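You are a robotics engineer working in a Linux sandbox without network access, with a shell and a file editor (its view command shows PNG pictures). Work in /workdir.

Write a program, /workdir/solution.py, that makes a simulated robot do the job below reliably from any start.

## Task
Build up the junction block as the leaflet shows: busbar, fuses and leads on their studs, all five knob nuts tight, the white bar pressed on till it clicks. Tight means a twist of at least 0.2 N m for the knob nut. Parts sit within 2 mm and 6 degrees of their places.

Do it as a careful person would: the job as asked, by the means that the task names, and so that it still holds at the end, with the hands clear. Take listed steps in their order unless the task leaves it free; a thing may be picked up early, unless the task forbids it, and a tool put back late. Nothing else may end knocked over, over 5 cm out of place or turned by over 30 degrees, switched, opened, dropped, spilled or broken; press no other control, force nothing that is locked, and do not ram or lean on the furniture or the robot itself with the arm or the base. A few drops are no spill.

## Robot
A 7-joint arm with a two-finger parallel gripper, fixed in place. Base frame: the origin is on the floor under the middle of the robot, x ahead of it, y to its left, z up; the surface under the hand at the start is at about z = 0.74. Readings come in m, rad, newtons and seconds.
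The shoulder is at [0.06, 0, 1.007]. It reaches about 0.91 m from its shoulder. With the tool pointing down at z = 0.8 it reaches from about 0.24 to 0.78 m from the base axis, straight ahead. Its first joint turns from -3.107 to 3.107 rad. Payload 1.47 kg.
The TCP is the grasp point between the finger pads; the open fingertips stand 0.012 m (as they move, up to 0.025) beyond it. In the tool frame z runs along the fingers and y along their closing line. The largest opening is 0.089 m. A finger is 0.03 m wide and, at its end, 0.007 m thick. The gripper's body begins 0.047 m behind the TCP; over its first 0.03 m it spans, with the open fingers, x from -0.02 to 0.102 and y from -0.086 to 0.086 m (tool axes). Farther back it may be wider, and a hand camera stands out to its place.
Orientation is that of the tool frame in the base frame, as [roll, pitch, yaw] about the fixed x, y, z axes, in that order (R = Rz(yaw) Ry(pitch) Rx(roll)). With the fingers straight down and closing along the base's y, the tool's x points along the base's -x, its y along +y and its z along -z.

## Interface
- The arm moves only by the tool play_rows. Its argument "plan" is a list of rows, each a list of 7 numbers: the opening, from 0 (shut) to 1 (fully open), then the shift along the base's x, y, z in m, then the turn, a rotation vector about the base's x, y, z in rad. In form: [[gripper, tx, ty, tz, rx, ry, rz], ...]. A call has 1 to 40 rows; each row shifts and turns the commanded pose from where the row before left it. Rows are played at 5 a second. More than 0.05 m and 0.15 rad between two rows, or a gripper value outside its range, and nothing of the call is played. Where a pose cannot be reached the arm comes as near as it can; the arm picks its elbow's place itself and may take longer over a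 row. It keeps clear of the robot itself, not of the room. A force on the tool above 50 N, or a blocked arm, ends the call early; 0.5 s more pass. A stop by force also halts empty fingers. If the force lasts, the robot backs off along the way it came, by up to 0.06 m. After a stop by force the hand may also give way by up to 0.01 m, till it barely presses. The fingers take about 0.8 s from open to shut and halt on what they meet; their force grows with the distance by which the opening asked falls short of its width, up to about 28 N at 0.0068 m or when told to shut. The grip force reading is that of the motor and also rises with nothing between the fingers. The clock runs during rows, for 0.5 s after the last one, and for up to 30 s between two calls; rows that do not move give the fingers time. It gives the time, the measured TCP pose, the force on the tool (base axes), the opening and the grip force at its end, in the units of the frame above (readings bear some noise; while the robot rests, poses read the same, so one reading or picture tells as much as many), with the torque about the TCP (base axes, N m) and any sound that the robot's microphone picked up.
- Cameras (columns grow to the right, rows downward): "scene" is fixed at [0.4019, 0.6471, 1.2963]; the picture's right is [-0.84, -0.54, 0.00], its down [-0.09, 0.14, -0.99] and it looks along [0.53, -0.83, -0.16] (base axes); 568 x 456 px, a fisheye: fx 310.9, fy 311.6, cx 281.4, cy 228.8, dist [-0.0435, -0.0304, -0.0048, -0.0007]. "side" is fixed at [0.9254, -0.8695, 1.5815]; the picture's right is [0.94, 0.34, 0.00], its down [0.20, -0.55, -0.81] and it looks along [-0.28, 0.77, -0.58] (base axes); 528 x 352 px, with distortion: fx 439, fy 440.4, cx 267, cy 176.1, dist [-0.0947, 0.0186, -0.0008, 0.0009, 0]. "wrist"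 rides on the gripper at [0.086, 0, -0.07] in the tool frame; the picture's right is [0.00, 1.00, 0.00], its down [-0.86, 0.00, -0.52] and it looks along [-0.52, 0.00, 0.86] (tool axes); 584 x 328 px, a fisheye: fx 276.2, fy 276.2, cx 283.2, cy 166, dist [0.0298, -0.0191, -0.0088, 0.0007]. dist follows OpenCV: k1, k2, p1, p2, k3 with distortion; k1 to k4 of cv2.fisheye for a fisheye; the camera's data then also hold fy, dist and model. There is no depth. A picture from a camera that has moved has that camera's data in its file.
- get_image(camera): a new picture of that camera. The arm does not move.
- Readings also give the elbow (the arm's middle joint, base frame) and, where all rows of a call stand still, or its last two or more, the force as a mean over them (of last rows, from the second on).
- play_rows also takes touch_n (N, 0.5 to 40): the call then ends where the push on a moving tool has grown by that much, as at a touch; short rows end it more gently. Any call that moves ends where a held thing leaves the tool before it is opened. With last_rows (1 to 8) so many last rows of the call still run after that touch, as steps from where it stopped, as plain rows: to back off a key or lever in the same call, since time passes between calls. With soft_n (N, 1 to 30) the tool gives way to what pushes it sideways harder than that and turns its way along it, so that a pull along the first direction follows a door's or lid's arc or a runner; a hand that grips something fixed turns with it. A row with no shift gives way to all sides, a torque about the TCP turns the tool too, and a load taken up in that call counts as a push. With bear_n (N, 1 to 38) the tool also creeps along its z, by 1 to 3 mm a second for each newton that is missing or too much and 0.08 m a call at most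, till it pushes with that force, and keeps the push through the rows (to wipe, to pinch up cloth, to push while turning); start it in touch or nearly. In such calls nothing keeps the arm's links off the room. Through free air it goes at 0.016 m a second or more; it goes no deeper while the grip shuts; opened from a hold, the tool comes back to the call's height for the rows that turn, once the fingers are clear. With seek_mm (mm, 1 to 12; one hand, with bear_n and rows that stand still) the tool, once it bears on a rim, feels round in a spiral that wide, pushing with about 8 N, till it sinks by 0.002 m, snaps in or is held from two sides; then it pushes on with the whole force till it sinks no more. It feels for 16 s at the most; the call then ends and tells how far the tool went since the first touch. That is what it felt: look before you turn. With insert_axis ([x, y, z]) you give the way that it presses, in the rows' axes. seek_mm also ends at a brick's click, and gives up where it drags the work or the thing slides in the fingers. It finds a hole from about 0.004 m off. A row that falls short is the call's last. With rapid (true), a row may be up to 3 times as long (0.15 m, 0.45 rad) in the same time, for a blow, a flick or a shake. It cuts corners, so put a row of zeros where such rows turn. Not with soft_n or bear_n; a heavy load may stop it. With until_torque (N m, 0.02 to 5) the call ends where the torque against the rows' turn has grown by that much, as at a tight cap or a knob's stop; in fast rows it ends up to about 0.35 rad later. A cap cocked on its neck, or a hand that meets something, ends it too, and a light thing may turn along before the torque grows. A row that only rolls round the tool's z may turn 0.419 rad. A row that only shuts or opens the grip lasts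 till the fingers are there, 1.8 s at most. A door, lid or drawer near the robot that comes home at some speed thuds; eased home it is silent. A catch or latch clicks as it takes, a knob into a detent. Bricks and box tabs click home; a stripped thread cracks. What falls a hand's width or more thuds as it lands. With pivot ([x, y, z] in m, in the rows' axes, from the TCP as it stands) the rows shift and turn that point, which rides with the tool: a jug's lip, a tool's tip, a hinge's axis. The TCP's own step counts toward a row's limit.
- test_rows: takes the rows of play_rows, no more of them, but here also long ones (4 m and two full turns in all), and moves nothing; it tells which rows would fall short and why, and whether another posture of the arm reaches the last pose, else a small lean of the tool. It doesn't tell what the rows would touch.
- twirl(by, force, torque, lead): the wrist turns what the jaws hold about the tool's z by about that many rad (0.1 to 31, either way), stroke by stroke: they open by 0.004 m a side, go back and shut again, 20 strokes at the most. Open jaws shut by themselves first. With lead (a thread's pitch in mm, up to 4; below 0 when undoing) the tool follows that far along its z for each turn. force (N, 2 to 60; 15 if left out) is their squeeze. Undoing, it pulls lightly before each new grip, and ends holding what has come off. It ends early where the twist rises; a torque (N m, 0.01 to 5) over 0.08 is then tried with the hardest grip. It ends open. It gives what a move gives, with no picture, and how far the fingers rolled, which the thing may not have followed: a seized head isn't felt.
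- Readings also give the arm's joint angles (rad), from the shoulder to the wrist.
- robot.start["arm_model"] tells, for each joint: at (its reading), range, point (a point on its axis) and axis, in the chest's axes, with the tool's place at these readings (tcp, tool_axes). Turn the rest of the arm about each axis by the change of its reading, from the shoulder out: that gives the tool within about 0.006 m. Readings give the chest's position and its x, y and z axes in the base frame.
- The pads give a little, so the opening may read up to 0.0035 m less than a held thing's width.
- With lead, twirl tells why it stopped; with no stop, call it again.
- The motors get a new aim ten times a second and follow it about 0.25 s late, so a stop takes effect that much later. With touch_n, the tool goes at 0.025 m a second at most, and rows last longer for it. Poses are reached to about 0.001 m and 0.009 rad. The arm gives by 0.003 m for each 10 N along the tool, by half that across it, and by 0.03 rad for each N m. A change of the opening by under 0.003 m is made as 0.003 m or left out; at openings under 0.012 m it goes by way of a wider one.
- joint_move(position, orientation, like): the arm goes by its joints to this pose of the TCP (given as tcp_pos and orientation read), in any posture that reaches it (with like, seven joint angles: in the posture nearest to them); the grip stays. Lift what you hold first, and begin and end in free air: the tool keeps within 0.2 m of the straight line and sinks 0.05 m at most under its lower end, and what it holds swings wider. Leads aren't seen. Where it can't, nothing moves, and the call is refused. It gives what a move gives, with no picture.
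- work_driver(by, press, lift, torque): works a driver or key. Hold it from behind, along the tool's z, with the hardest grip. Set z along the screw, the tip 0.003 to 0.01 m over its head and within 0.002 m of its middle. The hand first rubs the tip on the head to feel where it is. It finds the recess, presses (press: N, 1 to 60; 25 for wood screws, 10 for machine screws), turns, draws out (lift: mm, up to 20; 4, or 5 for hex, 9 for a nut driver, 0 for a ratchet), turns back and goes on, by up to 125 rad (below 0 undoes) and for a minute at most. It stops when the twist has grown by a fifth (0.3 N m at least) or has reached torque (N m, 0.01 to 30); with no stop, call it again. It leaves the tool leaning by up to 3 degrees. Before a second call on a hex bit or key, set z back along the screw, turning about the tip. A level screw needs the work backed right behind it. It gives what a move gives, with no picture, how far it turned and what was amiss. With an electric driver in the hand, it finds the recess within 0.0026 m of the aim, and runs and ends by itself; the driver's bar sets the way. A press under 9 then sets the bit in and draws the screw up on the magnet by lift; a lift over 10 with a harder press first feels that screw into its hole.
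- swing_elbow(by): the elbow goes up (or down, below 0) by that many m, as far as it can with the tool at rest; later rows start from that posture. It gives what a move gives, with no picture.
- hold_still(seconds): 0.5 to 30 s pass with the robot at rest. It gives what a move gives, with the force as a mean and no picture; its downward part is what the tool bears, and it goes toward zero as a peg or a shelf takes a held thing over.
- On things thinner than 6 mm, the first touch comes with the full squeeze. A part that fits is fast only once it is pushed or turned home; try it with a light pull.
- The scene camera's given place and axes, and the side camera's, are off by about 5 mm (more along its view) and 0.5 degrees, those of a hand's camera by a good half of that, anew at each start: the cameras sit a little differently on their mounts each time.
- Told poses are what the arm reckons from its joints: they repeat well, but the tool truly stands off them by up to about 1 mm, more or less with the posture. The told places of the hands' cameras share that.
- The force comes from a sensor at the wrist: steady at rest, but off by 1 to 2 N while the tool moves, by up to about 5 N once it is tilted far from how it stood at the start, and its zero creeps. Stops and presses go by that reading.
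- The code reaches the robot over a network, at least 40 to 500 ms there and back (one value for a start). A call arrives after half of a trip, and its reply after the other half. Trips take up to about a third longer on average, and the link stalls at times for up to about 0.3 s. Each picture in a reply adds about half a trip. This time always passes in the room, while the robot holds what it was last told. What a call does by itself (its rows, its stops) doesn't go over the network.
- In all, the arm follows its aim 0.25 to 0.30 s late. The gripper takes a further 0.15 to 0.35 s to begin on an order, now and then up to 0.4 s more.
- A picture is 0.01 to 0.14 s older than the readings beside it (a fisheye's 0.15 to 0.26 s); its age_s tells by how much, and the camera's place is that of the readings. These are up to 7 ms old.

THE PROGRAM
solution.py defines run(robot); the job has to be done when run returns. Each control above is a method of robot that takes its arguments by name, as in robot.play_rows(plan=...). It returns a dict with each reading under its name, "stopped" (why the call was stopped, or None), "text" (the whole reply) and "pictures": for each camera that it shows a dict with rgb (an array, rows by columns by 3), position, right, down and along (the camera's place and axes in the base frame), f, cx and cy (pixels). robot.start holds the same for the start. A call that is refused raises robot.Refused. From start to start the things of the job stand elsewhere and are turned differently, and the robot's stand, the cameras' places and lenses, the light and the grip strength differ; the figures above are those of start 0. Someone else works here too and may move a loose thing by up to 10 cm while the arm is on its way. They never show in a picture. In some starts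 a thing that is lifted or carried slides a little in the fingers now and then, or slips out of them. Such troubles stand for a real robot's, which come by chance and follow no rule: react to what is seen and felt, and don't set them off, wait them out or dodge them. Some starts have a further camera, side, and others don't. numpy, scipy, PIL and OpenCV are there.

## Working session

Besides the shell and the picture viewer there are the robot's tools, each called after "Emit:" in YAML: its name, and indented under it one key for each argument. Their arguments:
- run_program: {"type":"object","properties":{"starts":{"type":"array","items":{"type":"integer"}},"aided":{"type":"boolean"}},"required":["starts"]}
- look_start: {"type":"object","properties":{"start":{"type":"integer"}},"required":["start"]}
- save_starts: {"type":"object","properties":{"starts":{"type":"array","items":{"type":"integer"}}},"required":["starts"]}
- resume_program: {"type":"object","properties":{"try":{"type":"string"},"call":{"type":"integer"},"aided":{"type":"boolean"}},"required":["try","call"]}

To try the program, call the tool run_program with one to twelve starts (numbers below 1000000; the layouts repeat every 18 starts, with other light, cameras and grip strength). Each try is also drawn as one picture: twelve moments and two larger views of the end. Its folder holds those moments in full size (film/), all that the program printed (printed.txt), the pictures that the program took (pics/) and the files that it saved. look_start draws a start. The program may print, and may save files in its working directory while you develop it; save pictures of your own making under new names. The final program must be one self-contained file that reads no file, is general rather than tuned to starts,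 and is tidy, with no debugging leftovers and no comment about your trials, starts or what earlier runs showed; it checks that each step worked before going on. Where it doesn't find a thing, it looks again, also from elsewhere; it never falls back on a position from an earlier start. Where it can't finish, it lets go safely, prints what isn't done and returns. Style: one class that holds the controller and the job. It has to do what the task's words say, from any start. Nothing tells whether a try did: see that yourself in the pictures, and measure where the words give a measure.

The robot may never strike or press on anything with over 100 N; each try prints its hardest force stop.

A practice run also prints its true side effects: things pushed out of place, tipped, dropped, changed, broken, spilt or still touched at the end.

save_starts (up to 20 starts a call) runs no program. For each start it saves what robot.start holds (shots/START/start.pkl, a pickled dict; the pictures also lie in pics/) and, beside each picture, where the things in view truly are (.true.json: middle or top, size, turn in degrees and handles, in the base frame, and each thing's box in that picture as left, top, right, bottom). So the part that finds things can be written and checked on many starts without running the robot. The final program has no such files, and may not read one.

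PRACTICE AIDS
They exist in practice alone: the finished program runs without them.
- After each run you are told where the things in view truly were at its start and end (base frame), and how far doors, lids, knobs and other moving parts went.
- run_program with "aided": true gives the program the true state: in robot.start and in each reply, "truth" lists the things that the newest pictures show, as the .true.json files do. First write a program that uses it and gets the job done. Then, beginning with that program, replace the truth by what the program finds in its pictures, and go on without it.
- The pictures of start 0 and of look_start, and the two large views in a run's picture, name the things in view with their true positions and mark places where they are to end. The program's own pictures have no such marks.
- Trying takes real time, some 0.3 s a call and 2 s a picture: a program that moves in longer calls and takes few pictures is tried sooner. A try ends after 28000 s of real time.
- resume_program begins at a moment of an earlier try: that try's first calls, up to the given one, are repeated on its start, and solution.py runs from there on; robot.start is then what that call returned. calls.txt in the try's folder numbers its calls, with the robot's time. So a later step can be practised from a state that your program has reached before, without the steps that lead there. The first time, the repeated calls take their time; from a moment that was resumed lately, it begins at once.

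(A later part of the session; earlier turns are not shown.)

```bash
            floor = min(start[2], end[2]) + rise
            aloft = np.array([[state[0], min(state[1], limit), max(state[2], floor), *state[3:]]
                              for state, limit in ((start, np.inf), (start, radius),
                                                   (end, radius), (end, np.inf))])
            across = (tool for a, b in zip(aloft, aloft[1:]) for tool in swing(a, b, 2))
            if (is_free(drawn_in(arm_pose(*aloft[0]))) and all(map(is_free, across)) and all(
                    clearance(tool, openings[0], cloud) > 1 for tool in swing(aloft[-1], end, 4))):
                stops = [start, *aloft, end]
                yield [tool for a, b in zip(stops, stops[1:]) for tool in swing(a, b)] or [goal]

    def travel(self, goal, then=None):
        """Goes to the goal if there is a way to it, and on from it to then; tells if there was."""
        for way in islice(self.routes(goal), 3):
            thinned = way[::-1][::len(way) // 36 + 1][::-1]
            trial = [self.aim, *thinned, goal if then is None else then]
            if 'would fall short' not in self.robot.test_rows(plan=self.rows(trial)):
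                self.glide(goal, way)
                return True
        return False

    def unwind(self):
        """Brings the empty arm back to its usual posture if its joints have wound up."""
        joints, azimuth = self.reply['joint angles'], float(arm_state(self.aim)[0])
        if abs(joints[2]) > 1.4 or abs(joints[4]) > 1.6:
            goal = arm_pose(azimuth, 440, self.table_z + 330, 0, 0, 0)
            if not self.travel(goal):
                self.play(straight(self.aim, shift(z=150) @ self.aim, 30))
            self.note(self.robot.joint_move(position=(goal[:3, 3] / 1000).tolist(),
                                            orientation=[pi, 0.0, azimuth],
                                            like=[azimuth, 0.0, 0.0, 1.9, 0.0, 1.4, 0.0]))
            trace('unwind', joints, self.reply['joint angles'], self)
            self.aim = self.tool

    # ----------------------------------------------------------------------------------- looking

    def view_of(self, reply):
        picture = reply['pictures']['wrist']
        return make_view(picture, self.tool, self.width, self.balance, self.mount)

    def look(self):
        return self.view_of(self.robot.get_image(camera='wrist'))

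    def known(self, *without):
        return [thing for thing in self.things if all(thing is not other for other in without)]

    def scenery(self, *without):
        return [self.table, *self.known(*without)]

    def table_area(self, height, step):
        return grid((300, 0, self.table_z + height), 950, step)

    def look_around(self):
        """Pictures of the whole table from high up, from other places than the last time."""
        self.opening, self.rounds, views = FULL_OPENING, self.rounds + 1, []
        widest = 72 if self.rounds % 2 else 60
        stops = list(zip(np.radians(np.arange(-widest, widest + 1, 24)), [0.9, 0.6] * 4))
        for azimuth, lean in stops if arm_state(self.aim)[0] < 0 else stops[::-1]:
            self.unwind()
            if self.travel(arm_pose(azimuth, 440, self.table_z + 330, 0, 0, -lean)):
                views.append(self.look())
        return views

    def look_at(self, target, count, distance, without=None):
        """Pictures of a point from so many sides."""
        self.opening, cloud, choices = FULL_OPENING, self.cloud(), []
        patch = target + np.c_[ring(10, 6), np.zeros(6)]
        for roll, pitch, farther in product(np.arange(-2.4, 2.5, 0.4), (0, 0.3, 0.6, 0.9),
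                                            (1, 1.25, 1.6)):
            tool = hand(bearing(target - SHOULDER) + roll, pitch)
            camera = tool @ self.camera_on_tool
            tool = shift(*target - carried(camera, (0, 0, distance * farther))) @ tool
            eye = carried(tool, self.camera_on_tool[:3, 3])
            if in_reach(tool) and clearance(tool, FULL_OPENING, cloud) > 20:
                covered = hidden(patch, eye, self.known(without)).mean()
                choices.append(Record(tool=tool, ray=camera[:3, 2], roll=roll,
                                      cost=pitch + 2 * (farther - 1) + 4 * covered))
        views, rays = [], []
        while choices and len(views) < count:
            roll = arm_roll(self.aim)
            choices.sort(key=lambda choice: choice.cost + 0.15 * abs(choice.roll - roll) + sum(
                5 * max(0.75 - norm(choice.ray - ray), 0) for ray in rays))
            choice = choices.pop(0)
            if self.travel(choice.tool):
                views.append(self.look())
                rays.append(choice.ray)
        return views

    def look_over_block(self):
        return self.look_at(carried(self.block.pose, (-50, 0, 40)), 4, 210, self.block)

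    def add(self, name, shape, pose):
        self.things.append(Record(name=name, shape=shape, pose=pose, grip=None, done=False,
                                  kind=KINDS.get(name.split()[-1]), misses=[], setbacks=0))
        return self.things[-1]

    def supports(self, name, spots, without):
        """The heights at which a part may lie over the spots: on the table or on other things."""
        heights = {0, 18} if name == 'busbar' else {0}
        for thing in self.known(without):
            for solid in (solid for solid in thing.shape.solids if solid.material):
                corners = np.float32(carried(thing.pose, solid.corners))
                outline = cv2.convexHull(corners[:, :2].copy())
                if any(cv2.pointPolygonTest(outline, (float(x), float(y)), True) > -18
                       for x, y, *_ in spots):
                    heights.add(round(corners[:, 2].max() - self.table_z))
        return [self.table_z + height for height in heights if height < 62]

    def search(self, name, views, area, gain, width, without=None):
        """The best pose for a thing among the unexplained patches of its material, or None."""
        shape, known = SHAPES[name], self.scenery(without)
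        attitudes = [np.eye(4), turn(x=pi)] if name == 'nut' else spun(np.eye(4), 72)
        span, step = 25 + 0.3 * shape.radius, max(1.5, shape.radius / 40)
        mask = sum(gain[material].clip(0) for material in telling_materials(name)) > 0.35
        finds = []
        for outline in blobs(area, mask, width)[:10]:
            centre, sides, _ = cv2.minAreaRect(outline)
            if max(sides) > 0.4 * shape.radius and norm(centre - SHOULDER[:2]) < 930:
                poses = [resting(shape, attitude, *centre, z) for attitude, z
                         in product(attitudes, self.supports(name, [centre], without))]
                finds += match(shape, poses, span, step, views, known)[:1]
        best, best_merit = None, 0
        for found in finds:
            if found.news > 0.3 and found.right > 0.55:
                fit = fit_edges(shape, found.pose, views, known[1:], LYING, searches=(3, 2, 1.5))
                if found.news + found.right + fit.support > best_merit:
                    best, best_merit = fit.pose, found.news + found.right + fit.support
        return best

    def read_table(self, views):
        """Finds the table, the block and all that is in the way."""
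        area = self.table_area(0, 4)
        mats = blobs(area, mosaic(views, area, [])[1]['mat'] > 0.5, 20)
        if not mats:
            raise RuntimeError('the table was not found')
        (x, y), sides, angle = cv2.minAreaRect(mats[0])
        top = box(*[(4 - side / 2, side / 2 - 4) for side in sides], (-1, 0), 'mat')
        self.table = Record(shape=model([top], 200),
                            pose=shift(x, y, self.table_z) @ turn(z=np.radians(angle)))
        self.things = []
        gain = mosaic(views, area, self.scenery())[0]
        pose = self.search('block', views, area, gain, 100)
        if pose is None:
            raise RuntimeError('the block was not found')
        self.block = self.add('block', SHAPES['block'], pose)
        for outline in blobs(area, gain['white'] > 0.4, 20)[:1]:
            leaflet, centre = leaflet_model('white'), outline.mean(0)
            poses = [resting(leaflet, turn(z=bearing(centre) + yaw), *centre, self.table_z)
                     for yaw in np.arange(-1.4, 1.4, 0.07)]
            pose = match(leaflet, poses, 200, 8, views, self.scenery())[0].pose
            pose = fit_edges(leaflet, pose, views, self.things, (10, 10, *LYING[2:]),
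                             searches=(8, 5, 3, 2)).pose
            self.add('leaflet', leaflet_model('any'), pose)
        pose = self.search('board', views, area, mosaic(views, area, self.scenery())[0], 30)
        if pose is not None:
            self.add('board', SHAPES['board'], pose)
        gain = mosaic(views, area, self.scenery())[0]
        for outline in blobs(area, gain['any'] * (gain['mat'] == 0) > 0.6, 44):
            corners = cv2.boxPoints(cv2.minAreaRect(outline))
            outward = corners - corners.mean(0)
            corners += 12 * outward / norm(outward, axis=1, keepdims=True)
            solid = prism(*[np.c_[corners, np.full(4, z)] for z in (0, 110)], 'any')
            self.add('clutter', model([solid], 10), shift(z=self.table_z))

    def find_parts(self, views):
        """Adds the parts that are not yet known: first plain ones, then fainter and higher ones."""
        names = [name for name, _ in STEPS] + ['green fuse']
        for height, width in ((10, 12), (10, 7), (30, 7)):
            missing = Counter(names) - Counter(thing.name for thing in self.things)
            if not missing:
                return
            area = self.table_area(height, 3)
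            gain = mosaic(views, area, self.scenery())[0]
            for name in sorted(missing.elements(), key=lambda name: (-SHAPES[name].radius, name)):
                pose = self.search(name, views, area, gain, width if name == 'nut' else 7)
                if pose is not None:
                    self.add(name, SHAPES[name], pose)

    def calibrate(self, overview):
        """Measures the block, by sight and by touch, and with it how the camera sits."""
        block = self.block
        views = overview + self.look_over_block()

        def adjust(freedom, searches):
            fit = fit_edges(block.shape, block.pose, views, self.known(block), freedom,
                            mount_freedom=MOUNT, searches=searches)
            if fit.support < 0.3:
                raise RuntimeError('the block could not be measured')
            block.pose, self.mount = fit.pose, self.mount @ fit.mount
            for view in views:
                view.camera = view.camera @ fit.mount

        adjust((5, 5, 3, *LYING[3:]), np.repeat((14, 10, 7, 5, 3, 2), 3))
        self.opening = 0
        deck = block.pose @ shift(-45, 0, DECK + TIP) @ hand(0)
        if not self.travel(shift(z=35) @ deck) or self.lower(deck, 8, 3) < -7:
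            raise RuntimeError('the height of the block could not be felt')
        self.bear(3, 4)
        self.table_z = self.tool[2, 3] - TIP - DECK
        self.rise(45)
        for thing in self.scenery():
            thing.pose[2, 3] = self.table_z
        adjust(LYING, np.repeat((6, 4, 3, 2, 1.5), 2))

    def survey(self):
        """Finds everything on the table."""
        views = self.look_around()
        gains = colour_balance(views)
        self.balance = self.balance * gains
        for view in views:
            view.image *= gains
        self.read_table(views)
        self.calibrate(views)
        for thing in self.things:
            fits = [fit_edges(thing.shape, thing.pose @ turn(z=yaw), views, self.known(thing), LYING)
                    for yaw in {'board': (0, pi), 'leaflet': (0,)}.get(thing.name, ())]
            thing.pose = max(fits, key=lambda fit: fit.support).pose if fits else thing.pose
        self.find_parts(views)

    def take_stock(self):
        """Surveys the table, and again from other places if that fails."""
        for _ in range(2):
            try:
                return self.survey()
            except (RuntimeError, self.robot.Refused) as error:
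                print(f'survey: {error}')
                self.rise(30)
        self.survey()

    def guesses(self, part, views):
        """Poses near its known place in which the part may lie, each with how far it may be off."""
        shape, known, centre = part.shape, self.scenery(part), middle(part)
        step, least_news = max(0.8, shape.radius / 70), -0.1 if part.name == 'nut' else 0
        may_lean = norm((self.cloud(part) - centre)[:, :2], axis=1).min() < shape.radius
        heights = self.supports(part.name, [centre], part)

        def best(attitudes, centre, heights, span, step=step):
            poses = [resting(shape, attitude, *centre[:2], z)
                     for attitude, z in product(attitudes, heights)]
            by_height = {}
            for found in match(shape, poses, span, step, views, known):
                by_height.setdefault(round(underside(shape, found.pose)), found)
            return [found for found in by_height.values() if found.news > least_news][:5]

        if part.name == 'nut':
            stances = [(0, 0, LYING)] + [(lean, 16, LYING) for lean in (0, pi, 1.23, pi / 2)]
            stances += [(lean, 16, LOOSE) for lean in (0.35, 0.9, 1.4, 1.9, pi - 0.35) if may_lean]
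            return [(found, freedom) for lean, span, freedom in stances for found
                    in best(spun(turn(y=lean), 28 if lean % pi else 1), centre, heights, span)]

        attitudes = spun(turn(z=bearing(part.pose[:, 0])), 64)[:64 // part.kind.turns]
        if may_lean and part.setbacks:
            leans = [turn(y=slope) for slope in (0, -0.3, 0.3, -0.6, 0.6)]
            leans += [turn(x=pi / 2)] if part.name == 'busbar' else []
            attitudes = [heading @ lean for heading, lean in product(attitudes, leans)]
            heights = self.table_z + np.arange(0, 61, 15)
        finds = best(attitudes, centre, heights, 20 + 0.8 * shape.radius, 2 * step)
        if not finds:
            return []
        rough = moved(part, finds[0].pose)
        centre, axis = middle(rough), rough.pose[:3, 0]
        spots = centre + np.outer(np.linspace(-0.7, 0.7, 5) * shape.radius, axis)
        stances = [(0.03 * np.arange(-2, 3), [0], self.supports(part.name, spots, part), LYING)]
        if may_lean:
            stances.append(((-0.05, 0, 0.05), 0.15 * np.arange(-2, 3) - np.arcsin(axis[2]),
                            {max(lowest(rough) + z, self.table_z) for z in (-8, 0, 8)}, LOOSE))
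        guesses = []
        for roll, (yaws, slopes, heights, freedom) in product(part.kind.lists, stances):
            attitudes = [turn(z=bearing(axis) + yaw) @ turn(y=slope) @ rolled(shape, roll)
                         for yaw, slope in product(yaws, slopes)]
            guesses += [(found, freedom) for found in best(attitudes, centre, heights, 24)]
        return guesses

    def best_fit(self, part, views):
        """The fit of the part that goes best with both the edges and the colours, or None."""
        shape, known, guesses = part.shape, self.scenery(part), self.guesses(part, views)
        step, is_nut = max(0.8, shape.radius / 70), part.name == 'nut'
        untouched = not is_nut and not part.setbacks    # then it most likely lies flat
        doubt = 0.25 if untouched else 0.08
        full_score = max((max(found.score, found.size / 4) for found, _ in guesses), default=0)
        searches = [(4, 3, 2, 1.5)] + ([] if is_nut else [(8, 6, 4, 3, 2, 1.5)])

        def is_propped(pose):
            return underside(shape, pose) > self.table_z - 2.5 and (is_nut or all(
                abs(carried(pose - found.pose, shape.corners)[:, 2]).max() > 4.5
                for found, freedom in guesses if freedom is LYING))

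        fits = []
        for found, freedom in guesses:
            fit = max((fit_edges(shape, found.pose, views, known[1:], freedom, searches=search)
                       for search in searches), key=lambda fit: fit.support)
            if freedom is LYING or is_propped(fit.pose):
                for fit.fill in match(shape, [fit.pose], step, step, views, known):
                    fit.merit = (fit.support + fit.fill.right + fit.fill.score / full_score
                                 - doubt * (freedom is LOOSE)
                                 - 0.15 * (untouched and tilt(fit.pose) > 1))
                    fits.append(fit)
        best = max(fits, key=lambda fit: fit.merit, default=None)
        if best and 'lead' in part.name:
            roll = list_angle(with_true_roll(best.pose, views, known[1:], doubt))
            best = max(fits, key=lambda fit: fit.merit - (
                abs(wrapped(list_angle(fit.pose) - roll)) > 0.6))
        trace('identify', part.name, best, fits, part, self)
        return best

    def identify(self, part, views):
        """Works out how the part lies near its known place; tells whether it is there."""
        fit = self.best_fit(part, views)
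        if fit is None or fit.fill.right < (0.6 if fit.support > 0.45 else 0.7):
            return False
        # A nut on the dark block shows by its edges alone, but so would one that is known already.
        by_edges = part.name == 'nut' and fit.support > 0.2 and fit.found > 55 and all(
            norm(middle(other) - carried(fit.pose, part.shape.middle)) > 22
            for other in self.known(part) if other.kind)
        if not by_edges and (fit.support < 0.25 or fit.fill.news < 0.15):
            return False
        # The bar's top and bottom look alike, so it is taken to lie nearest to its known attitude.
        twins = [fit.pose @ half_turn(part.shape, axis) for axis in np.eye(3) if part.name == 'bar']
        part.pose = min([fit.pose, *twins], key=lambda pose: norm((pose - part.pose)[:3, :3]))
        return True

    def whereabouts(self, part, views, scope):
        """The likeliest pose of a lost part. One that lies aslope is told only by its colour."""
        area = grid((*middle(part)[:2], self.table_z + 10), 220, 2)
        if scope == 'wide':
            views = self.look_at(middle(part), 3, 320, part)
        elif scope == 'block':
            return self.find_on_block(part, self.look_over_block())
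        elif scope == 'all':
            views, area = self.look_around(), self.table_area(10, 3)
        gain = mosaic(views, area, self.scenery(part))[0]
        pose = self.search(part.name, views, area, gain, 7, part)
        colour = gain[telling_materials(part.name)[0]].clip(0)
        (spot, strength), = peaks(area, cv2.GaussianBlur(colour, (0, 0), 10 / area.step), 1)
        if pose is None and strength > 0.24 and part.name != 'nut':
            return resting(part.shape, part.pose, *spot[:2], self.table_z)
        return part.pose if pose is None else pose

    def find_on_block(self, nut, views):
        """Looks for a lost nut on the dark block, where brass glints or a round top shows."""
        areas = [grid((*middle(self.block)[:2], self.table_z + z), 130, 1) for z in (45, 54)]
        brass = mosaic(views, areas[0], self.scenery(nut))[0]['brass'].clip(0)
        spots = peaks(areas[0], cv2.GaussianBlur(brass, (0, 0), 4), 4)
        for area in areas:
            spots += peaks(area, roundness(views, area, HOLDS['nut'].width / 2), 6)
        last_seen = nut.pose
        for spot, _ in spots:
            nut.pose = resting(nut.shape, np.eye(4), *spot[:2], self.table_z)
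            if self.identify(nut, views):
                return nut.pose
        return last_seen

    def locate(self, part):
        """Measures the part from close by. If it is gone, looks for it farther and farther off."""
        scopes = ['near', 'wide', 'block', 'all'] if part.name == 'nut' else ['near', 'wide', 'all']
        for _ in range(7):
            target = middle(part)
            views = self.look_at(target, 3, 150 + 0.4 * part.shape.radius, part)
            if self.identify(part, views):
                if norm((middle(part) - target)[:2]) < 35:
                    return
            elif scopes:
                part.pose = self.whereabouts(part, views, scopes.pop(0))
            else:
                break
        self.things = self.known(part)
        raise RuntimeError('it was not found')

    def fit_grip(self, view, freedom, move=np.eye(4)):
        """Fits the held part to the view, from its known grip, moved between the pads."""
        part, pads = self.held, self.tool @ shift(z=TIP - 5)
        return fit_edges(part.shape, pads @ move @ inv(pads) @ self.tool @ part.grip, [view], [],
                         freedom, pads)

    def check_grip(self, view):
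        """Measures anew how the held part sits in the jaws, in case it has slid."""
        part = self.held
        firm = self.fit_grip(view, FIRM)
        pitches = (0,) if part.name == 'nut' else (-0.08, 0, 0.08)
        freedom = (*FIRM[:2], 3, FIRM[3], 0.06 if any(pitches) else FIRM[4], FIRM[5])
        loose = max((self.fit_grip(view, freedom, shift(z=z) @ turn(y=pitch))
                     for z, pitch in product((0, 3, 6), pitches)), key=lambda fit: fit.support)
        trace('inspect', part, firm, loose, 0, self)
        if loose.support > firm.support + 0.04:
            part.grip = inv(self.tool) @ loose.pose

    # ---------------------------------------------------------------------------------- gripping

    def grasp(self, part, way, cloud):
        """The hand's pose and opening for taking the part in that way, or None if it can't be."""
        hold, tip = way.hold, tip_length(way.hold.width)
        point = carried(part.pose, np.add(hold.point, (way.along, 0, 0)))
        square = (shift(*point) @ hand(way.heading, way.pitch)
                  @ shift(12 * max(np.sin(way.pitch), 0) - way.aside, 0, hold.depth - tip))
        tips = carried(square, [(-15, 0, tip), (15, 0, tip)])[:, 2].min()
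        floor = max(lowest(part) + way.floor, self.table_z + 0.5, tips)
        square = shift(z=floor - tips) @ square
        tool = about(point, turn(z=way.skew)) @ square
        if not in_reach(tool) or any(norm((tool - miss) * [30, 30, 30, 1]) < 15
                                     for miss in part.misses):
            return None
        pose = part.pose
        if part.name == 'nut':      # the jaws square a leaning nut up as they close
            across = square[:, 1] @ pose[:, 2]
            askew = np.cross(square[:3, 1], pose[:3, 2]) * across * (1 if abs(across) < 0.7 else -1)
            pose = about(point, turn(*askew)) @ pose
        load = Record(shape=part.shape, grip=inv(square) @ pose)
        skin, cloud = carried(part.pose, part.shape.skin), cloud[cloud[:, 2] > floor - 0.3]
        snug = next((opening for opening in np.arange(hold.width + 6, FULL_OPENING, 3)
                     if clearance(tool, opening, skin) > 2.5), None)
        for opening in (min(snug + 6, FULL_OPENING), snug) if snug else ():
            room = min(clearance(shift(z=z) @ tool, opening, cloud, load if way.skew else None)
                       for z in ((0, 11, 23, 35) if way.pitch else (0,)))
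            if room > 1.2 and self.headroom(tool, opening) > 8:
                cost = (max(6 - room, 0) + 3 * (opening == snug) + 3 * abs(way.pitch)
                        + 10 * abs(way.skew) + abs(way.along) / 30
                        + 0.3 * abs(arm_roll(tool) - 0.7 * arm_roll(self.aim)))
                return Record(tool=tool, grip=load.grip, opening=opening, width=hold.width,
                              cost=cost)
        return None

    def grasps(self, part, lists=None, later=False):
        """The grasps on the part that are in reach and clear, the best first, from so many of the
        lists of ways; with later, those that will still be had while the block is built up."""
        cloud = self.cloud(part)
        if later:
            cloud = np.vstack([cloud, carried(self.block.pose, BUILT_UP.skin)])
        cloud = cloud[norm(cloud[:, :2] - middle(part)[:2], axis=1) < 420]
        for ways in ways_to_grip(part)[:lists]:
            yield from sorted(filter(None, (self.grasp(part, way, cloud) for way in ways)),
                              key=lambda grasp: grasp.cost)

    def approach(self, part):
        """Brings the open hand over the part and looks whether it is still there; returns the
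        grasp, corrected by that look."""
        for grasp in self.grasps(part):
            self.opening = grasp.opening
            if self.travel(shift(z=35) @ grasp.tool, grasp.tool):
                break
        else:
            self.drag_out(part)
            raise RuntimeError('it could not be gripped where it lay')
        view, known = self.look(), self.scenery(part)
        fit = fit_edges(part.shape, part.pose, [view], known[1:], (1, 1, *LYING[2:5], 0.02))
        trace('hover', part, fit, match(part.shape, [fit.pose], 1, 1, [view], known), grasp, self)
        if fit.support < 0.15 or rightness(part.shape, fit.pose, [view], known) < 0.55:
            raise RuntimeError('it is no longer where it was')
        grasp.tool, part.pose = fit.pose @ inv(part.pose) @ grasp.tool, fit.pose
        self.play(straight(self.aim, drawn_in(shift(z=30) @ grasp.tool), 10))
        return grasp

    def take_hold(self, part):
        """Grips the part and measures how it sits in the jaws."""
        grasp = self.approach(part)
        short = self.lower(grasp.tool, 0, 4)
        part.misses.append(grasp.tool)
        if short > 2.5:
            raise RuntimeError('a finger met something on the way down')
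        if short > 0:
            self.play([shift(z=0.3) @ self.aim])
        self.set_opening(0)
        trace('gripped', part, short, self)
        on_edge = part.name != 'nut' and abs(np.sin(2 * list_angle(part.pose))) > 0.4
        if self.width < 2 or abs(self.width - grasp.width) > 2.5 and not on_edge:
            raise RuntimeError('the jaws did not close on it')
        if part.name == 'bar' and abs(self.width - grasp.width) > 1:    # it lies on its other face
            roll = pi / 2 if self.width < grasp.width else -list_angle(part.pose)
            grasp.grip = grasp.grip @ about(part.shape.middle, turn(x=roll))
        x, _, z = carried(inv(grasp.tool), self.tool[:3, 3])
        part.grip, part.misses = shift(-x, 0, -z) @ grasp.grip, []
        self.held, self.heard = part, ''
        view = self.look()
        if 'lead' in part.name:
            part.grip = inv(self.tool) @ with_true_roll(self.tool @ part.grip, [view], [], 0.1)
        fit = self.fit_grip(view, GRIPPED)
        trace('reference', part, fit, self)
        part.grip = inv(self.tool) @ fit.pose

    def lift(self, part):
        """Lifts the held part, after drawing it out from under anything that hangs over it."""
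        cloud, skin = self.cloud(), carried(self.aim @ part.grip, part.shape.skin)
        cloud = cloud[cloud[:, 2] > skin[:, 2].min() + 2]
        tree = cKDTree(cloud)

        def is_clear(x, y):
            moves = [*between(np.array([0, 0, 3]), np.array([x, y, 3]), 4),
                     *((x, y, z) for z in range(8, 40, 5))]
            return all(tree.query(skin + move, distance_upper_bound=2)[0].min() > 2
                       and clearance(shift(*move) @ self.aim, self.width, cloud) > 1
                       for move in moves)

        asides = [(0, 0), *ring(14, 12), *ring(28, 12)]
        x, y = next((aside for aside in asides if is_clear(*aside)), (0, 0))
        if x or y:
            up = shift(z=3) @ self.aim
            self.play([up, *straight(up, shift(x, y) @ up, 5)])
            trace('aside', x, y, self)
        self.rise(35)

    def release(self):
        """Opens the jaws and draws them off."""
        if self.held:
            self.held.pose, self.held = self.tool @ self.held.grip, None
        self.set_opening(self.width + 8)
        back = self.aim @ shift(z=-15)
        goal = drawn_in(shift(z=42 + self.aim[2, 3] - back[2, 3]) @ back)
        self.glide(goal, straight(self.aim, back, 5) + straight(back, goal, 15))

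    def is_shut_in(self, part):
        """Whether the part can be had now, but hardly once the block is built up."""
        return (norm(middle(part) - middle(self.block)) < 200 + part.shape.radius
                and not any(self.grasps(part, 2, later=True)) and any(self.grasps(part)))

    def free_patches(self, part, pitch):
        """Places on the table with room for the held part and the fingers, each with a heading for
        the hand, the handiest first. Points in the plane are complex numbers here."""
        attitude, skin = hand(0, pitch), part.shape.skin
        tips = list(product((-15, 15), (-self.width / 2 - 12, self.width / 2 + 12), [TIP]))
        outline = carried(attitude, np.vstack([carried(part.grip, skin[::len(skin) // 30]), tips]))
        outline = (outline - carried(attitude @ part.grip, part.shape.middle)) @ (1, 1j, 0)
        azimuth, radius, roll = (axis.ravel() for axis in np.meshgrid(
            np.arange(-1.6, 1.6, 0.04), np.arange(380, 730, 20), np.arange(-2.5, 2.6, 0.25)))
        spots = SHOULDER[0] + radius * np.exp(1j * azimuth)
        points = spots[:, None] + np.exp(1j * (azimuth + roll))[:, None] * outline
        points = np.stack([points.real, points.imag, 0 * points.real], -1)
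        local = carried(inv(self.table.pose), points)[..., :2]
        room = (self.table.shape.high[:2] - abs(local)).min((1, 2)) - 15
        tree, inside = cKDTree(self.cloud()[:, :2]), room > 8
        gaps = tree.query(points[inside, :, :2], distance_upper_bound=80)[0]
        room[inside] = np.minimum(room[inside], gaps.min(1))
        strain = abs(abs(roll) - 1.5) if abs(pitch) > 0.4 else abs(roll - arm_roll(self.aim) / 2)
        cost = (abs(spots - self.aim[:2, 3] @ (1, 1j)) + 10 * (60 - room).clip(0) + 60 * strain
                + 2 * (radius - 620).clip(0))
        return [(spots[i].real, spots[i].imag, azimuth[i] + roll[i])
                for i in np.argsort(cost) if room[i] > 8]

    def set_down_poses(self, part):
        """The hand's poses that set the held part down where it can be taken up well."""
        pitch, cloud = resting_pitch(part), self.cloud()
        for lists, (x, y, heading) in product((1, 2, 0), self.free_patches(part, pitch)[:700]):
            pose = resting(part.shape, hand(heading, pitch) @ part.grip, x, y, self.table_z)
            tool = pose @ inv(part.grip)
            if (in_reach(tool) and self.headroom(tool, self.width) > 8
                    and clearance(tool, self.width + 10, cloud) > 6
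                    and (not lists or any(self.grasps(moved(part, pose), lists, later=True)))):
                yield tool

    def put_down(self):
        """Sets the held part down on a free patch of the table."""
        for tool in islice(self.set_down_poses(self.held), 40):
            if self.travel(shift(z=40) @ tool, tool):
                short = self.lower(tool, 6, 3)
                trace('down', self.held, short, self)
                if short < 10:
                    return self.release()
                self.rise(35)
        raise RuntimeError('there is no room to set it down')

    # ----------------------------------------------------------------------------------- nudging

    def touch(self, tool):
        """Lowers the fingertips onto a part that they should meet in that pose."""
        short = self.lower(tool, 5, 2.5)
        trace('wipe', short, self)
        if abs(short) > 4:
            raise RuntimeError('it was not felt where it was seen')

    def touch_poses(self, part, point, attitudes):
        """The hand's poses that set the shut fingertips on a point of the part alone."""
        cloud = self.cloud(part)
        tools = (shift(*point) @ attitude @ shift(15 * np.sign(attitude[2, 0].round(2)), 0, -TIP)
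                 for attitude in attitudes)
        return [tool for tool in tools if in_reach(tool)
                and all(clearance(shift(z=z) @ tool, 0, cloud) > 2 for z in (0, 10, 20, 30))]

    def can_slide(self, part, move):
        """Whether the part has room for that level move."""
        cloud, skin = self.cloud(part), carried(part.pose, part.shape.skin)
        gaps = cKDTree(cloud[cloud[:, 2] > lowest(part) + 2]).query(
            skin + np.linspace(0, 1, 6)[:, None, None] * move, distance_upper_bound=6)[0].min(1)
        return gaps.min() >= min(gaps[0] - 0.5, 4)

    def wipe(self, part, tools, move, follows=1.0):
        """Sets the fingertips on the part in one of the poses and draws them along, so that it
        follows by that share of the move; tells whether the hand had room for it."""
        cloud = self.cloud(part)
        tools = (tool for tool in tools if in_reach(shift(*move) @ tool) and all(
            clearance(shift(*share * move) @ tool, 0, cloud) > 2 for share in (1, 0.66, 0.33)))
        self.opening = 0
        for tool in islice(tools, 6):
            if self.travel(shift(z=30) @ tool, tool):
                self.touch(tool)
                self.play(straight(self.aim, shift(*move) @ self.aim, 1.5), still=2, bear_n=6)
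                trace('wiped', (self.tool - tool)[:3, 3], self)
                self.aim, part.pose = self.tool, shift(*follows * move) @ part.pose
                self.rise(35)
                return True
        return False

    def roll_over(self, lead, listing):
        """Rolls a lead onto its ring's face; tells whether there was room for it."""
        heading = bearing(lead.pose[:, 0]) + pi / 2
        move = 2.3 * CABLE * listing * np.array([np.cos(heading), np.sin(heading), 0])
        point = carried(lead.pose, (lead.shape.low[0], 0, CABLE)) + (0, 0, CABLE) - move / 4
        tools = self.touch_poses(lead, point, [hand(heading), hand(heading + pi)])
        return self.can_slide(lead, move / 2) and self.wipe(lead, tools, move, 0.5)

    def tip_over(self, bar, listing):
        """Tips the bar a quarter turn toward upright: one pad is set on the edge of its top, drawn
        outward and pushed down. Tells whether there was room for it."""
        heading = bearing(bar.pose[:, 0]) + pi * (listing < 0)
        frame = shift(*middle(bar)[:2], lowest(bar)) @ turn(z=heading)
        _, half, height = carried(inv(frame) @ bar.pose, bar.shape.corners).max(0)
        steps = [shift(*frame[:3, :3] @ (0, y, z)) for y, z in ((0, -1), (8.5, -2.5), (10.5, -11))]
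        self.opening, cloud = 40, self.cloud(bar)
        if box_distance(carried(inv(bar.pose), cloud), bar.shape.low, bar.shape.high) < 7:
            return False
        for attitude in (hand(0), hand(pi)):
            tool = frame @ shift(0, half - 4.5 - self.opening / 2, height + TIP) @ attitude
            if all(in_reach(step @ tool) and clearance(step @ tool, self.opening, cloud) > 2
                   for step in steps) and self.travel(shift(z=30) @ tool, tool):
                self.touch(tool)
                a, b, c = (step @ self.aim for step in steps)
                self.play([a, *straight(a, b, 1.5), *straight(b, c, 1.5)], still=1, touch_n=20)
                # Half of the turn is taken as done; the next look tells on which face it lies.
                bar.pose = about(middle(bar), turn(*-pi / 4 * frame[:3, 0])) @ bar.pose
                self.rise(40)
                return True
        return False

    def turn_over(self, part):
        """Turns a lead or a bar that lies on its side or back; tells whether it did."""
        means = {'lead': self.roll_over, 'bar': self.tip_over,
                 'busbar': self.tip_over}.get(part.name.split()[-1])
        listing = list_angle(part.pose)
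        return bool(means and abs(listing) > 0.6 and lowest(part) < self.table_z + 3
                    and means(part, listing))

    def drag_out(self, part):
        """Drags the part toward where it can be gripped, if there is such a place near by."""
        skin = carried(part.pose, part.shape.skin)
        top = skin[skin[:, 2] > skin[:, 2].max() - 1]
        spots = [top.mean(0), *skin[::len(skin) // 6]]
        points = top[list({norm(top - spot, axis=1).argmin() for spot in spots})]
        attitudes = [hand(bearing(middle(part) - SHOULDER) + roll, pitch)
                     for pitch in PITCHES for roll in np.arange(-2.4, 2.5, 0.3)]
        tools = [tool for point in sorted(points, key=lambda point: norm(point - spots[0]))
                 for tool in self.touch_poses(part, point, attitudes)]
        for length, (x, y) in product((25, 50, 90, 12) if tools else (), ring(1, 12)):
            move = carried(turn(z=bearing(part.pose[:, 0])), (length * x, length * y, 0))
            there = moved(part, shift(*move) @ part.pose)
            if (self.can_slide(part, move) and any(self.grasps(there, 3))
                    and self.wipe(part, tools, move)):
                return

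    # -------------------------------------------------------------------------------- assembling

    def seat_poses(self, part, place):
        """The hand's poses that bring the held part to its place, the best first."""
        is_nut, cloud = part.name == 'nut', self.cloud()
        if is_nut and (abs(carried(part.grip, HOLDS['nut'].point)[0]) > 1.5
                       or part.grip[2, 2] > -np.cos(0.05)):
            return []
        tools = [place @ pose for pose in spun(inv(part.grip), part.kind.turns)]
        tools = [leaned_in(tool, place[:3, 3], part.kind.hover + 12) for tool in tools
                 if tilt(tool) > pi - 0.2 and norm(overreach(tool)) < 8]
        # For a nut the wrist starts wound up, with a whole stroke before it.
        tools = sorted(filter(in_reach, tools), key=lambda tool: abs(arm_roll(tool) - 2.5 * is_nut))
        return [tool for tool in tools[:3]
                if clearance(shift(z=3.5) @ tool, self.width + 6, cloud) > 0.5]

    def thread_on(self, part, place):
        """Lowers the held part onto its studs or pins; tells whether it went on."""
        hover, rest, block = part.kind.hover, part.kind.rest, self.block
        tools = self.seat_poses(part, place)
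        if not any(self.travel(shift(z=hover) @ tool, tool) for tool in tools):
            return False
        for nudge in NUDGES if part.name == 'nut' else NUDGES[:2]:
            view = self.look()
            self.check_grip(view)
            part.pose = self.tool @ part.grip
            seen = fit_edges(block.shape, block.pose, [view], self.known(block), SETTLED,
                             searches=(2, 1.5))
            target = seen.pose @ inv(block.pose) @ place @ shift(*nudge)
            tool = min(self.seat_poses(part, target), key=lambda tool: norm(tool - self.aim),
                       default=None)
            if tool is None or norm(rotation_vector(tool @ inv(self.aim))) > 0.5:
                return False
            self.play(straight(self.aim, shift(z=hover - 2) @ tool, 10))
            short = self.lower(tool, 2, 3)
            trace('thread', part, short, seen, target, self)
            if short > rest and part.name != 'nut':
                self.play([], still=6, bear_n=3, seek_mm=3)
                self.aim, short = self.tool, self.tool[2, 3] - tool[2, 3]
                trace('thread', part, short, seen, target, self)
            if short < rest and (part.name != 'nut' or self.start_thread()):
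                part.pose = self.aim @ part.grip
                return True
            self.glide(shift(z=hover) @ tool)
        return False

    def start_thread(self):
        """Turns the nut onto its stud and tries with a light pull whether the thread has taken."""
        start = self.aim
        free = self.play(stroke(start, STROKE), bear_n=4, until_torque=0.15)
        self.bear(1, 2)
        turned = self.aim
        fast = not self.play(straight(turned, shift(z=4) @ turned, 1), touch_n=3)
        trace('start', free, fast, (self.tool - start)[2, 3], (turned - start)[2, 3], self)
        if 'left the tool' in (self.reply['stopped'] or ''):
            raise RuntimeError('it slipped out of the jaws')
        self.aim = shift(z=self.tool[2, 3] - turned[2, 3]) @ turned
        if fast and free:
            return True
        self.play(stroke(self.aim, -((arm_roll(start) - arm_roll(turned)) % (2 * pi))))
        return False

    def run_down(self, nut, place):
        """Runs the started nut down its stud in long strokes."""
        left = nut.pose[2, 3] - place[2, 3]
        end = self.aim @ shift(*carried(nut.grip, HOLDS['nut'].point)[:2])
        self.held = None
        while left > 1.6:
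            self.set_opening(self.width + 8)
            self.glide(end)
            self.play([end @ turn(z=-share * STROKE) for share in np.arange(1, 13) / 12])
            self.set_opening(0)
            if abs(self.width - HOLDS['nut'].width) > 2.5:
                raise RuntimeError('it came off its stud')
            turned = self.play(stroke(self.aim, STROKE), until_torque=0.15)
            trace('stroke', left, turned, place, self)
            if not turned:
                break
            end, left = self.aim, left - STROKE / (2 * pi) * THREAD

    def tighten(self):
        """Turns the nut between the jaws till it is tight."""
        self.held = None
        for _ in range(5):
            self.note(self.robot.twirl(by=12, force=15, lead=THREAD, torque=TIGHT))
            self.aim, self.opening = self.tool, self.width
            trace('twirl', self.block.pose @ self.to_do[0][1], self)
            if 'torque asked for' in self.reply['text']:
                return self.rise(40)
        raise RuntimeError('it did not come tight')

    def press_home(self, bar, place):
        """Lets go of the bar on its pins and presses it down with shut fingers till it clicks."""
        self.release()
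        self.set_opening(0)
        for along, force in ((0, 31), (0, 38), (-55, 34), (55, 34)):
            point = place @ shift(along, 0, bar.shape.high[2] + TIP)
            tool = min(point @ hand(0), point @ hand(pi), key=lambda tool: norm(tool - self.aim))
            self.glide(shift(z=15) @ tool)
            self.lower(tool, 4, 4)
            self.bear(force, 9)
            trace('press', force, self.heard, tool, self)
            if 'snap' in self.heard or 'click' in self.heard:
                self.rise(20)
                return self.set_opening(40)
        bar.pose = place @ half_turn(bar.shape, (1, 0, 0))
        raise RuntimeError('it did not click, so it is taken to lie upside down')

    def is_seated(self, part, place):
        """Looks whether the part sits in its place."""
        view, known = self.look(), self.scenery(part)
        fit = fit_edges(part.shape, place, [view], known[1:], LYING)
        error = inv(place) @ fit.pose
        trace('seated', part, fit, match(part.shape, [fit.pose], 1, 1, [view], known), error, self)
        return (fit.support > 0.15 and rightness(part.shape, fit.pose, [view], known) > 0.65
                and norm(error[:3, 3]) < 3
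                and (part.name == 'nut' or abs(bearing(error[:, 0])) < 0.05))

    def next_part(self, name, place):
        """The loose part to take next for the step: a nut left on its stud, a part that would get
        shut in, or else the nearest of that name. None if there is none."""
        def trouble(part):
            return (norm(middle(part) - self.block.pose[:3, 3]) + 300 * (tilt(part.pose) > 2)
                    + 1000 * (part.setbacks // 3))

        wanted = {later for later, _ in self.to_do}
        loose = [thing for thing in self.things if thing.name in wanted and not thing.done]
        parts = ([part for part in loose if is_on_stud(part, place)]
                 or [part for part in loose if part.setbacks < 3 and self.is_shut_in(part)]
                 or [part for part in loose if part.name == name])
        return min(parts, key=trouble, default=None)

    def attempt(self, part, name, place):
        """Works on the part for the step of that name; tells whether the step is then done."""
        self.locate(part)
        if self.turn_over(part):
            return False
        self.take_hold(part)
        if not is_on_stud(part, place):
            self.lift(part)
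            if part.name != name or not self.thread_on(part, place):
                self.put_down()
                return False
            if name == 'nut':
                self.run_down(part, place)
        if name == 'nut':
            self.tighten()
        elif name == 'bar':
            self.press_home(part, place)
        else:
            self.release()
        if not self.is_seated(part, place):
            raise RuntimeError('it does not sit in its place')
        part.pose, part.done = place, True
        return True

    def install(self, name, seat):
        """Puts one part in its place."""
        place, part, setback, searches = self.block.pose @ seat, None, None, 0
        for _ in range(20):
            try:
                if setback:
                    self.let_go()
                    setback = None
                self.unwind()
                part = self.next_part(name, place)
                if part:
                    if self.attempt(part, name, place):
                        return
                elif searches < 4:
                    searches += 1
                    self.find_parts(self.look_around() if searches % 2 else self.look_over_block())
                else:
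                    setback = 'it was not found'
                    break
            except (RuntimeError, self.robot.Refused) as error:
                setback = error
                if part:
                    part.setbacks += 1
                print(f'{part.name if part else name}: {error}')
        raise RuntimeError(f'{name}: {setback or "it could not be brought onto its place"}')

    def let_go(self):
        """Frees the hand after a setback."""
        part = self.held
        if part and self.width < 1.2:       # it has slipped out, and is sought below the hand
            pose = self.tool @ part.grip
            x, y, _ = carried(pose, part.shape.middle)
            part.pose, self.held = resting(part.shape, pose, x, y, self.table_z), None
        if self.held:
            self.rise(20)
            self.put_down()
        elif self.tool[2, 3] < self.table_z + 160:
            self.release()

    def withdraw(self):
        """Leaves the hand empty and clear of the work."""
        if self.held or self.opening == 0:
            try:
                self.let_go()
            except (RuntimeError, self.robot.Refused):
                if self.held:
                    self.lower(self.aim, self.aim[2, 3] - self.table_z, 3)
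                self.set_opening(self.width + 8)
        self.play(straight(self.aim, shift(z=60) @ self.aim, 30))

    def run(self):
        try:
            self.take_stock()
            while self.to_do:
                self.install(*self.to_do[0])
                self.to_do.pop(0)
        except Exception as error:      # whatever went wrong, the hand has to be left safe
            print(f'Stopped: {error}. Not done:', ', '.join(name for name, _ in self.to_do))
        else:
            print('The junction block is built up.')
        self.withdraw()


def run(robot):
    JunctionBlockJob(robot).run()
EOF
python3 - <<'EOF'
import sys; sys.path.insert(0,'/workdir/dev')
from ed import *
sub('c_job.py','''STROKE = 4.9            # one turn of the wrist on a nut
''','''STROKE = 4.9            # one turn of the wrist on a nut
TIGHT = 0.3             # the twist for the nuts, in N m
''')
sub('c_job.py','''        except Exception as error:      # whatever went wrong, the hand has to be left safe
''','''        except Exception as error:      # whatever went wrong, the hand has to be left safe
            trace('error', traceback.format_exc(), self)
''')
sub('c_job.py','''                for fit.fill in match(shape, [fit.pose], step, step, views, known):
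                    fit.merit = (fit.support + fit.fill.right + fit.fill.score / full_score
''','''                for fill in match(shape, [fit.pose], step, step, views, known):
                    fit.fill = fill
                    fit.merit = (fit.support + fill.right + fill.score / full_score
''')
EOF
sed -i 's/s\.clearance(/clearance(/g; s/J\.clearance(/clearance(/g; s/s\.stroke(/stroke(/; s/def tighten(s,place)/def tighten(s)/; s/s.to_do=list(STEPS); s.rng/s.rounds=0; s.to_do=list(STEPS); s.rng/' dev/mock.py dev/cover.py dev/t71.py dev/tests/*.py
cat > dev/fin.sh <<'EOF'
#!/bin/bash
cd /workdir; cat src/a_geometry.py src/b_vision.py src/c_job.py | grep -v '^ *trace(' > ${1:-solution.py} && python3 -m py_compile ${1:-solution.py} && wc -l ${1:-solution.py}; cp ${1:-solution.py} old/final_$(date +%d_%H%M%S).py
EOF
chmod +x dev/fin.sh; dev/fin.sh /tmp/final.py; python3 dev/unused.py /tmp/final.py; awk 'length>100 {print FNR": "$0}' /tmp/final.py; grep -n -B3 -A2 '^# ----' /tmp/final.py | cut -c1-60 | grep -v '^--$' | head -60
```

```text
1808 /tmp/final.py
once: ['__init__']
692:                        rank=(abs(pitch) > 0.6) + 2 * (np.ceil(abs(skew) / 0.7) + (floor > floors[0])))
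1162:             fits = [fit_edges(thing.shape, thing.pose @ turn(z=yaw), views, self.known(thing), LYING)
13-from numpy.linalg import inv, norm
14-from scipy.spatial import cKDTree
15-
16:# -------------------------------------------------------
17-
18-
64-    return turn(z=heading) @ turn(y=-pitch) @ np.diag([1.
65-
66-
67:# -------------------------------------------------------
68-
69-# How each material may look in a picture that is balance
162-                  high=high, middle=(low + high) / 2, ra
163-
164-
165:# ------------------------------------------------------
166-
167-DECK = 30.0     # the height of the block's top
247-             for colour, length in (('blue', 135.3), ('y
248-TERMINAL = model(SHAPES['red lead'].solids[:4], 2.0)
249-
250:# ------------------------------------------------------
251-
252-TIP = 24.5      # how far the shut fingers stand out bey
272-                     [(-45, 0, -280), (45, 50, -130)]])
273-
274-
275:# ------------------------------------------------------
276-
277-
570-    return np.float32(MAT / np.median(pixels[greenish], 
571-
572-
573:# ------------------------------------------------------
574-
575-THREAD = 1.25           # the studs' pitch
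734-    return pitches.clip(*PITCH_LIMITS)[np.argmin(np.maxi
735-
736-
737:# ------------------------------------------------------
738-
739-SHOULDER = np.array([60.0, 0.0, 1007.0])
827-    return min(gaps + [box_distance(points, low, high) f
828-
829-
830:# ------------------------------------------------------
831-
832-
```

```bash
cd /workdir; ls; ls src dev dev/tests; cat dev/fin.sh dev/mk.sh; wc -l src/*
```

```text
__pycache__
dev
old
pics
runs
shots
solution.py
src
start0
v
dev:
aim.py
base.py
bench.py
cal.py
cal2.py
cams.npy
cmp.py
col.py
colours.pkl
cover.py
e1.py
e10.py
e11.py
e16.py
e17.py
e2.py
e20.py
e3.py
e6.py
e7.py
e8.py
e9.py
ed.py
exp_seek.py
f.sh
fin.sh
fing.py
fit.py
held_res.pkl
ins.py
leads.pkl
leads_res.pkl
leaf.py
lib.py
m3.py
m4.py
mk.sh
mock.py
mock2.py
mos.py
q.py
q2.py
rain.py
raw.py
reach.py
sheet.py
sol.py
summ.py
t1.py
t10.py
t2.py
t20.py
t3.py
t30.py
t31.py
t32.py
t33.py
t34.py
t35.py
t36.py
t37.py
t38.py
t39.py
t4.py
t40.py
t41.py
t42.py
t43.py
t44.py
t45.py
t46.py
t5.py
t50.py
t51.py
t52.py
t53.py
t54.py
t55.py
t56.py
t6.py
t60.py
t61.py
t62.py
t63.py
t64.py
t65.py
t66.py
t67.py
t68.py
t7.py
t70.py
t71.py
t72.py
t73.py
t74.py
t75.py
t76.py
t77.py
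t78.py
t79.py
t8.py
t80.py
t81.py
t82.py
t83.py
t84.py
t9.py
tests
unused.py
v1.py

dev/tests:
bar.txt
common.txt
cur.py
env.py
inject.py
nuts.py
onblock.txt
over.py
rain.py
right.py
right2.py
roll.txt
tip.py

src:
a_geometry.py
b_vision.py
c_job.py
z_dev.py
#!/bin/bash
cd /workdir; cat src/a_geometry.py src/b_vision.py src/c_job.py | grep -v '^ *trace(' > ${1:-solution.py} && python3 -m py_compile ${1:-solution.py} && wc -l ${1:-solution.py}; cp ${1:-solution.py} old/final_$(date +%d_%H%M%S).py
#!/bin/bash
cat /workdir/src/[a-z]_*.py ${1:+/workdir/dev/tests/$1.py} > /workdir/solution.py && python -m py_compile /workdir/solution.py && wc -l /workdir/solution.py
mkdir -p /workdir/old && cp /workdir/solution.py /workdir/old/$(date +%d_%H%M%S).py
  274 src/a_geometry.py
  298 src/b_vision.py
 1254 src/c_job.py
   95 src/z_dev.py
 1921 total
```

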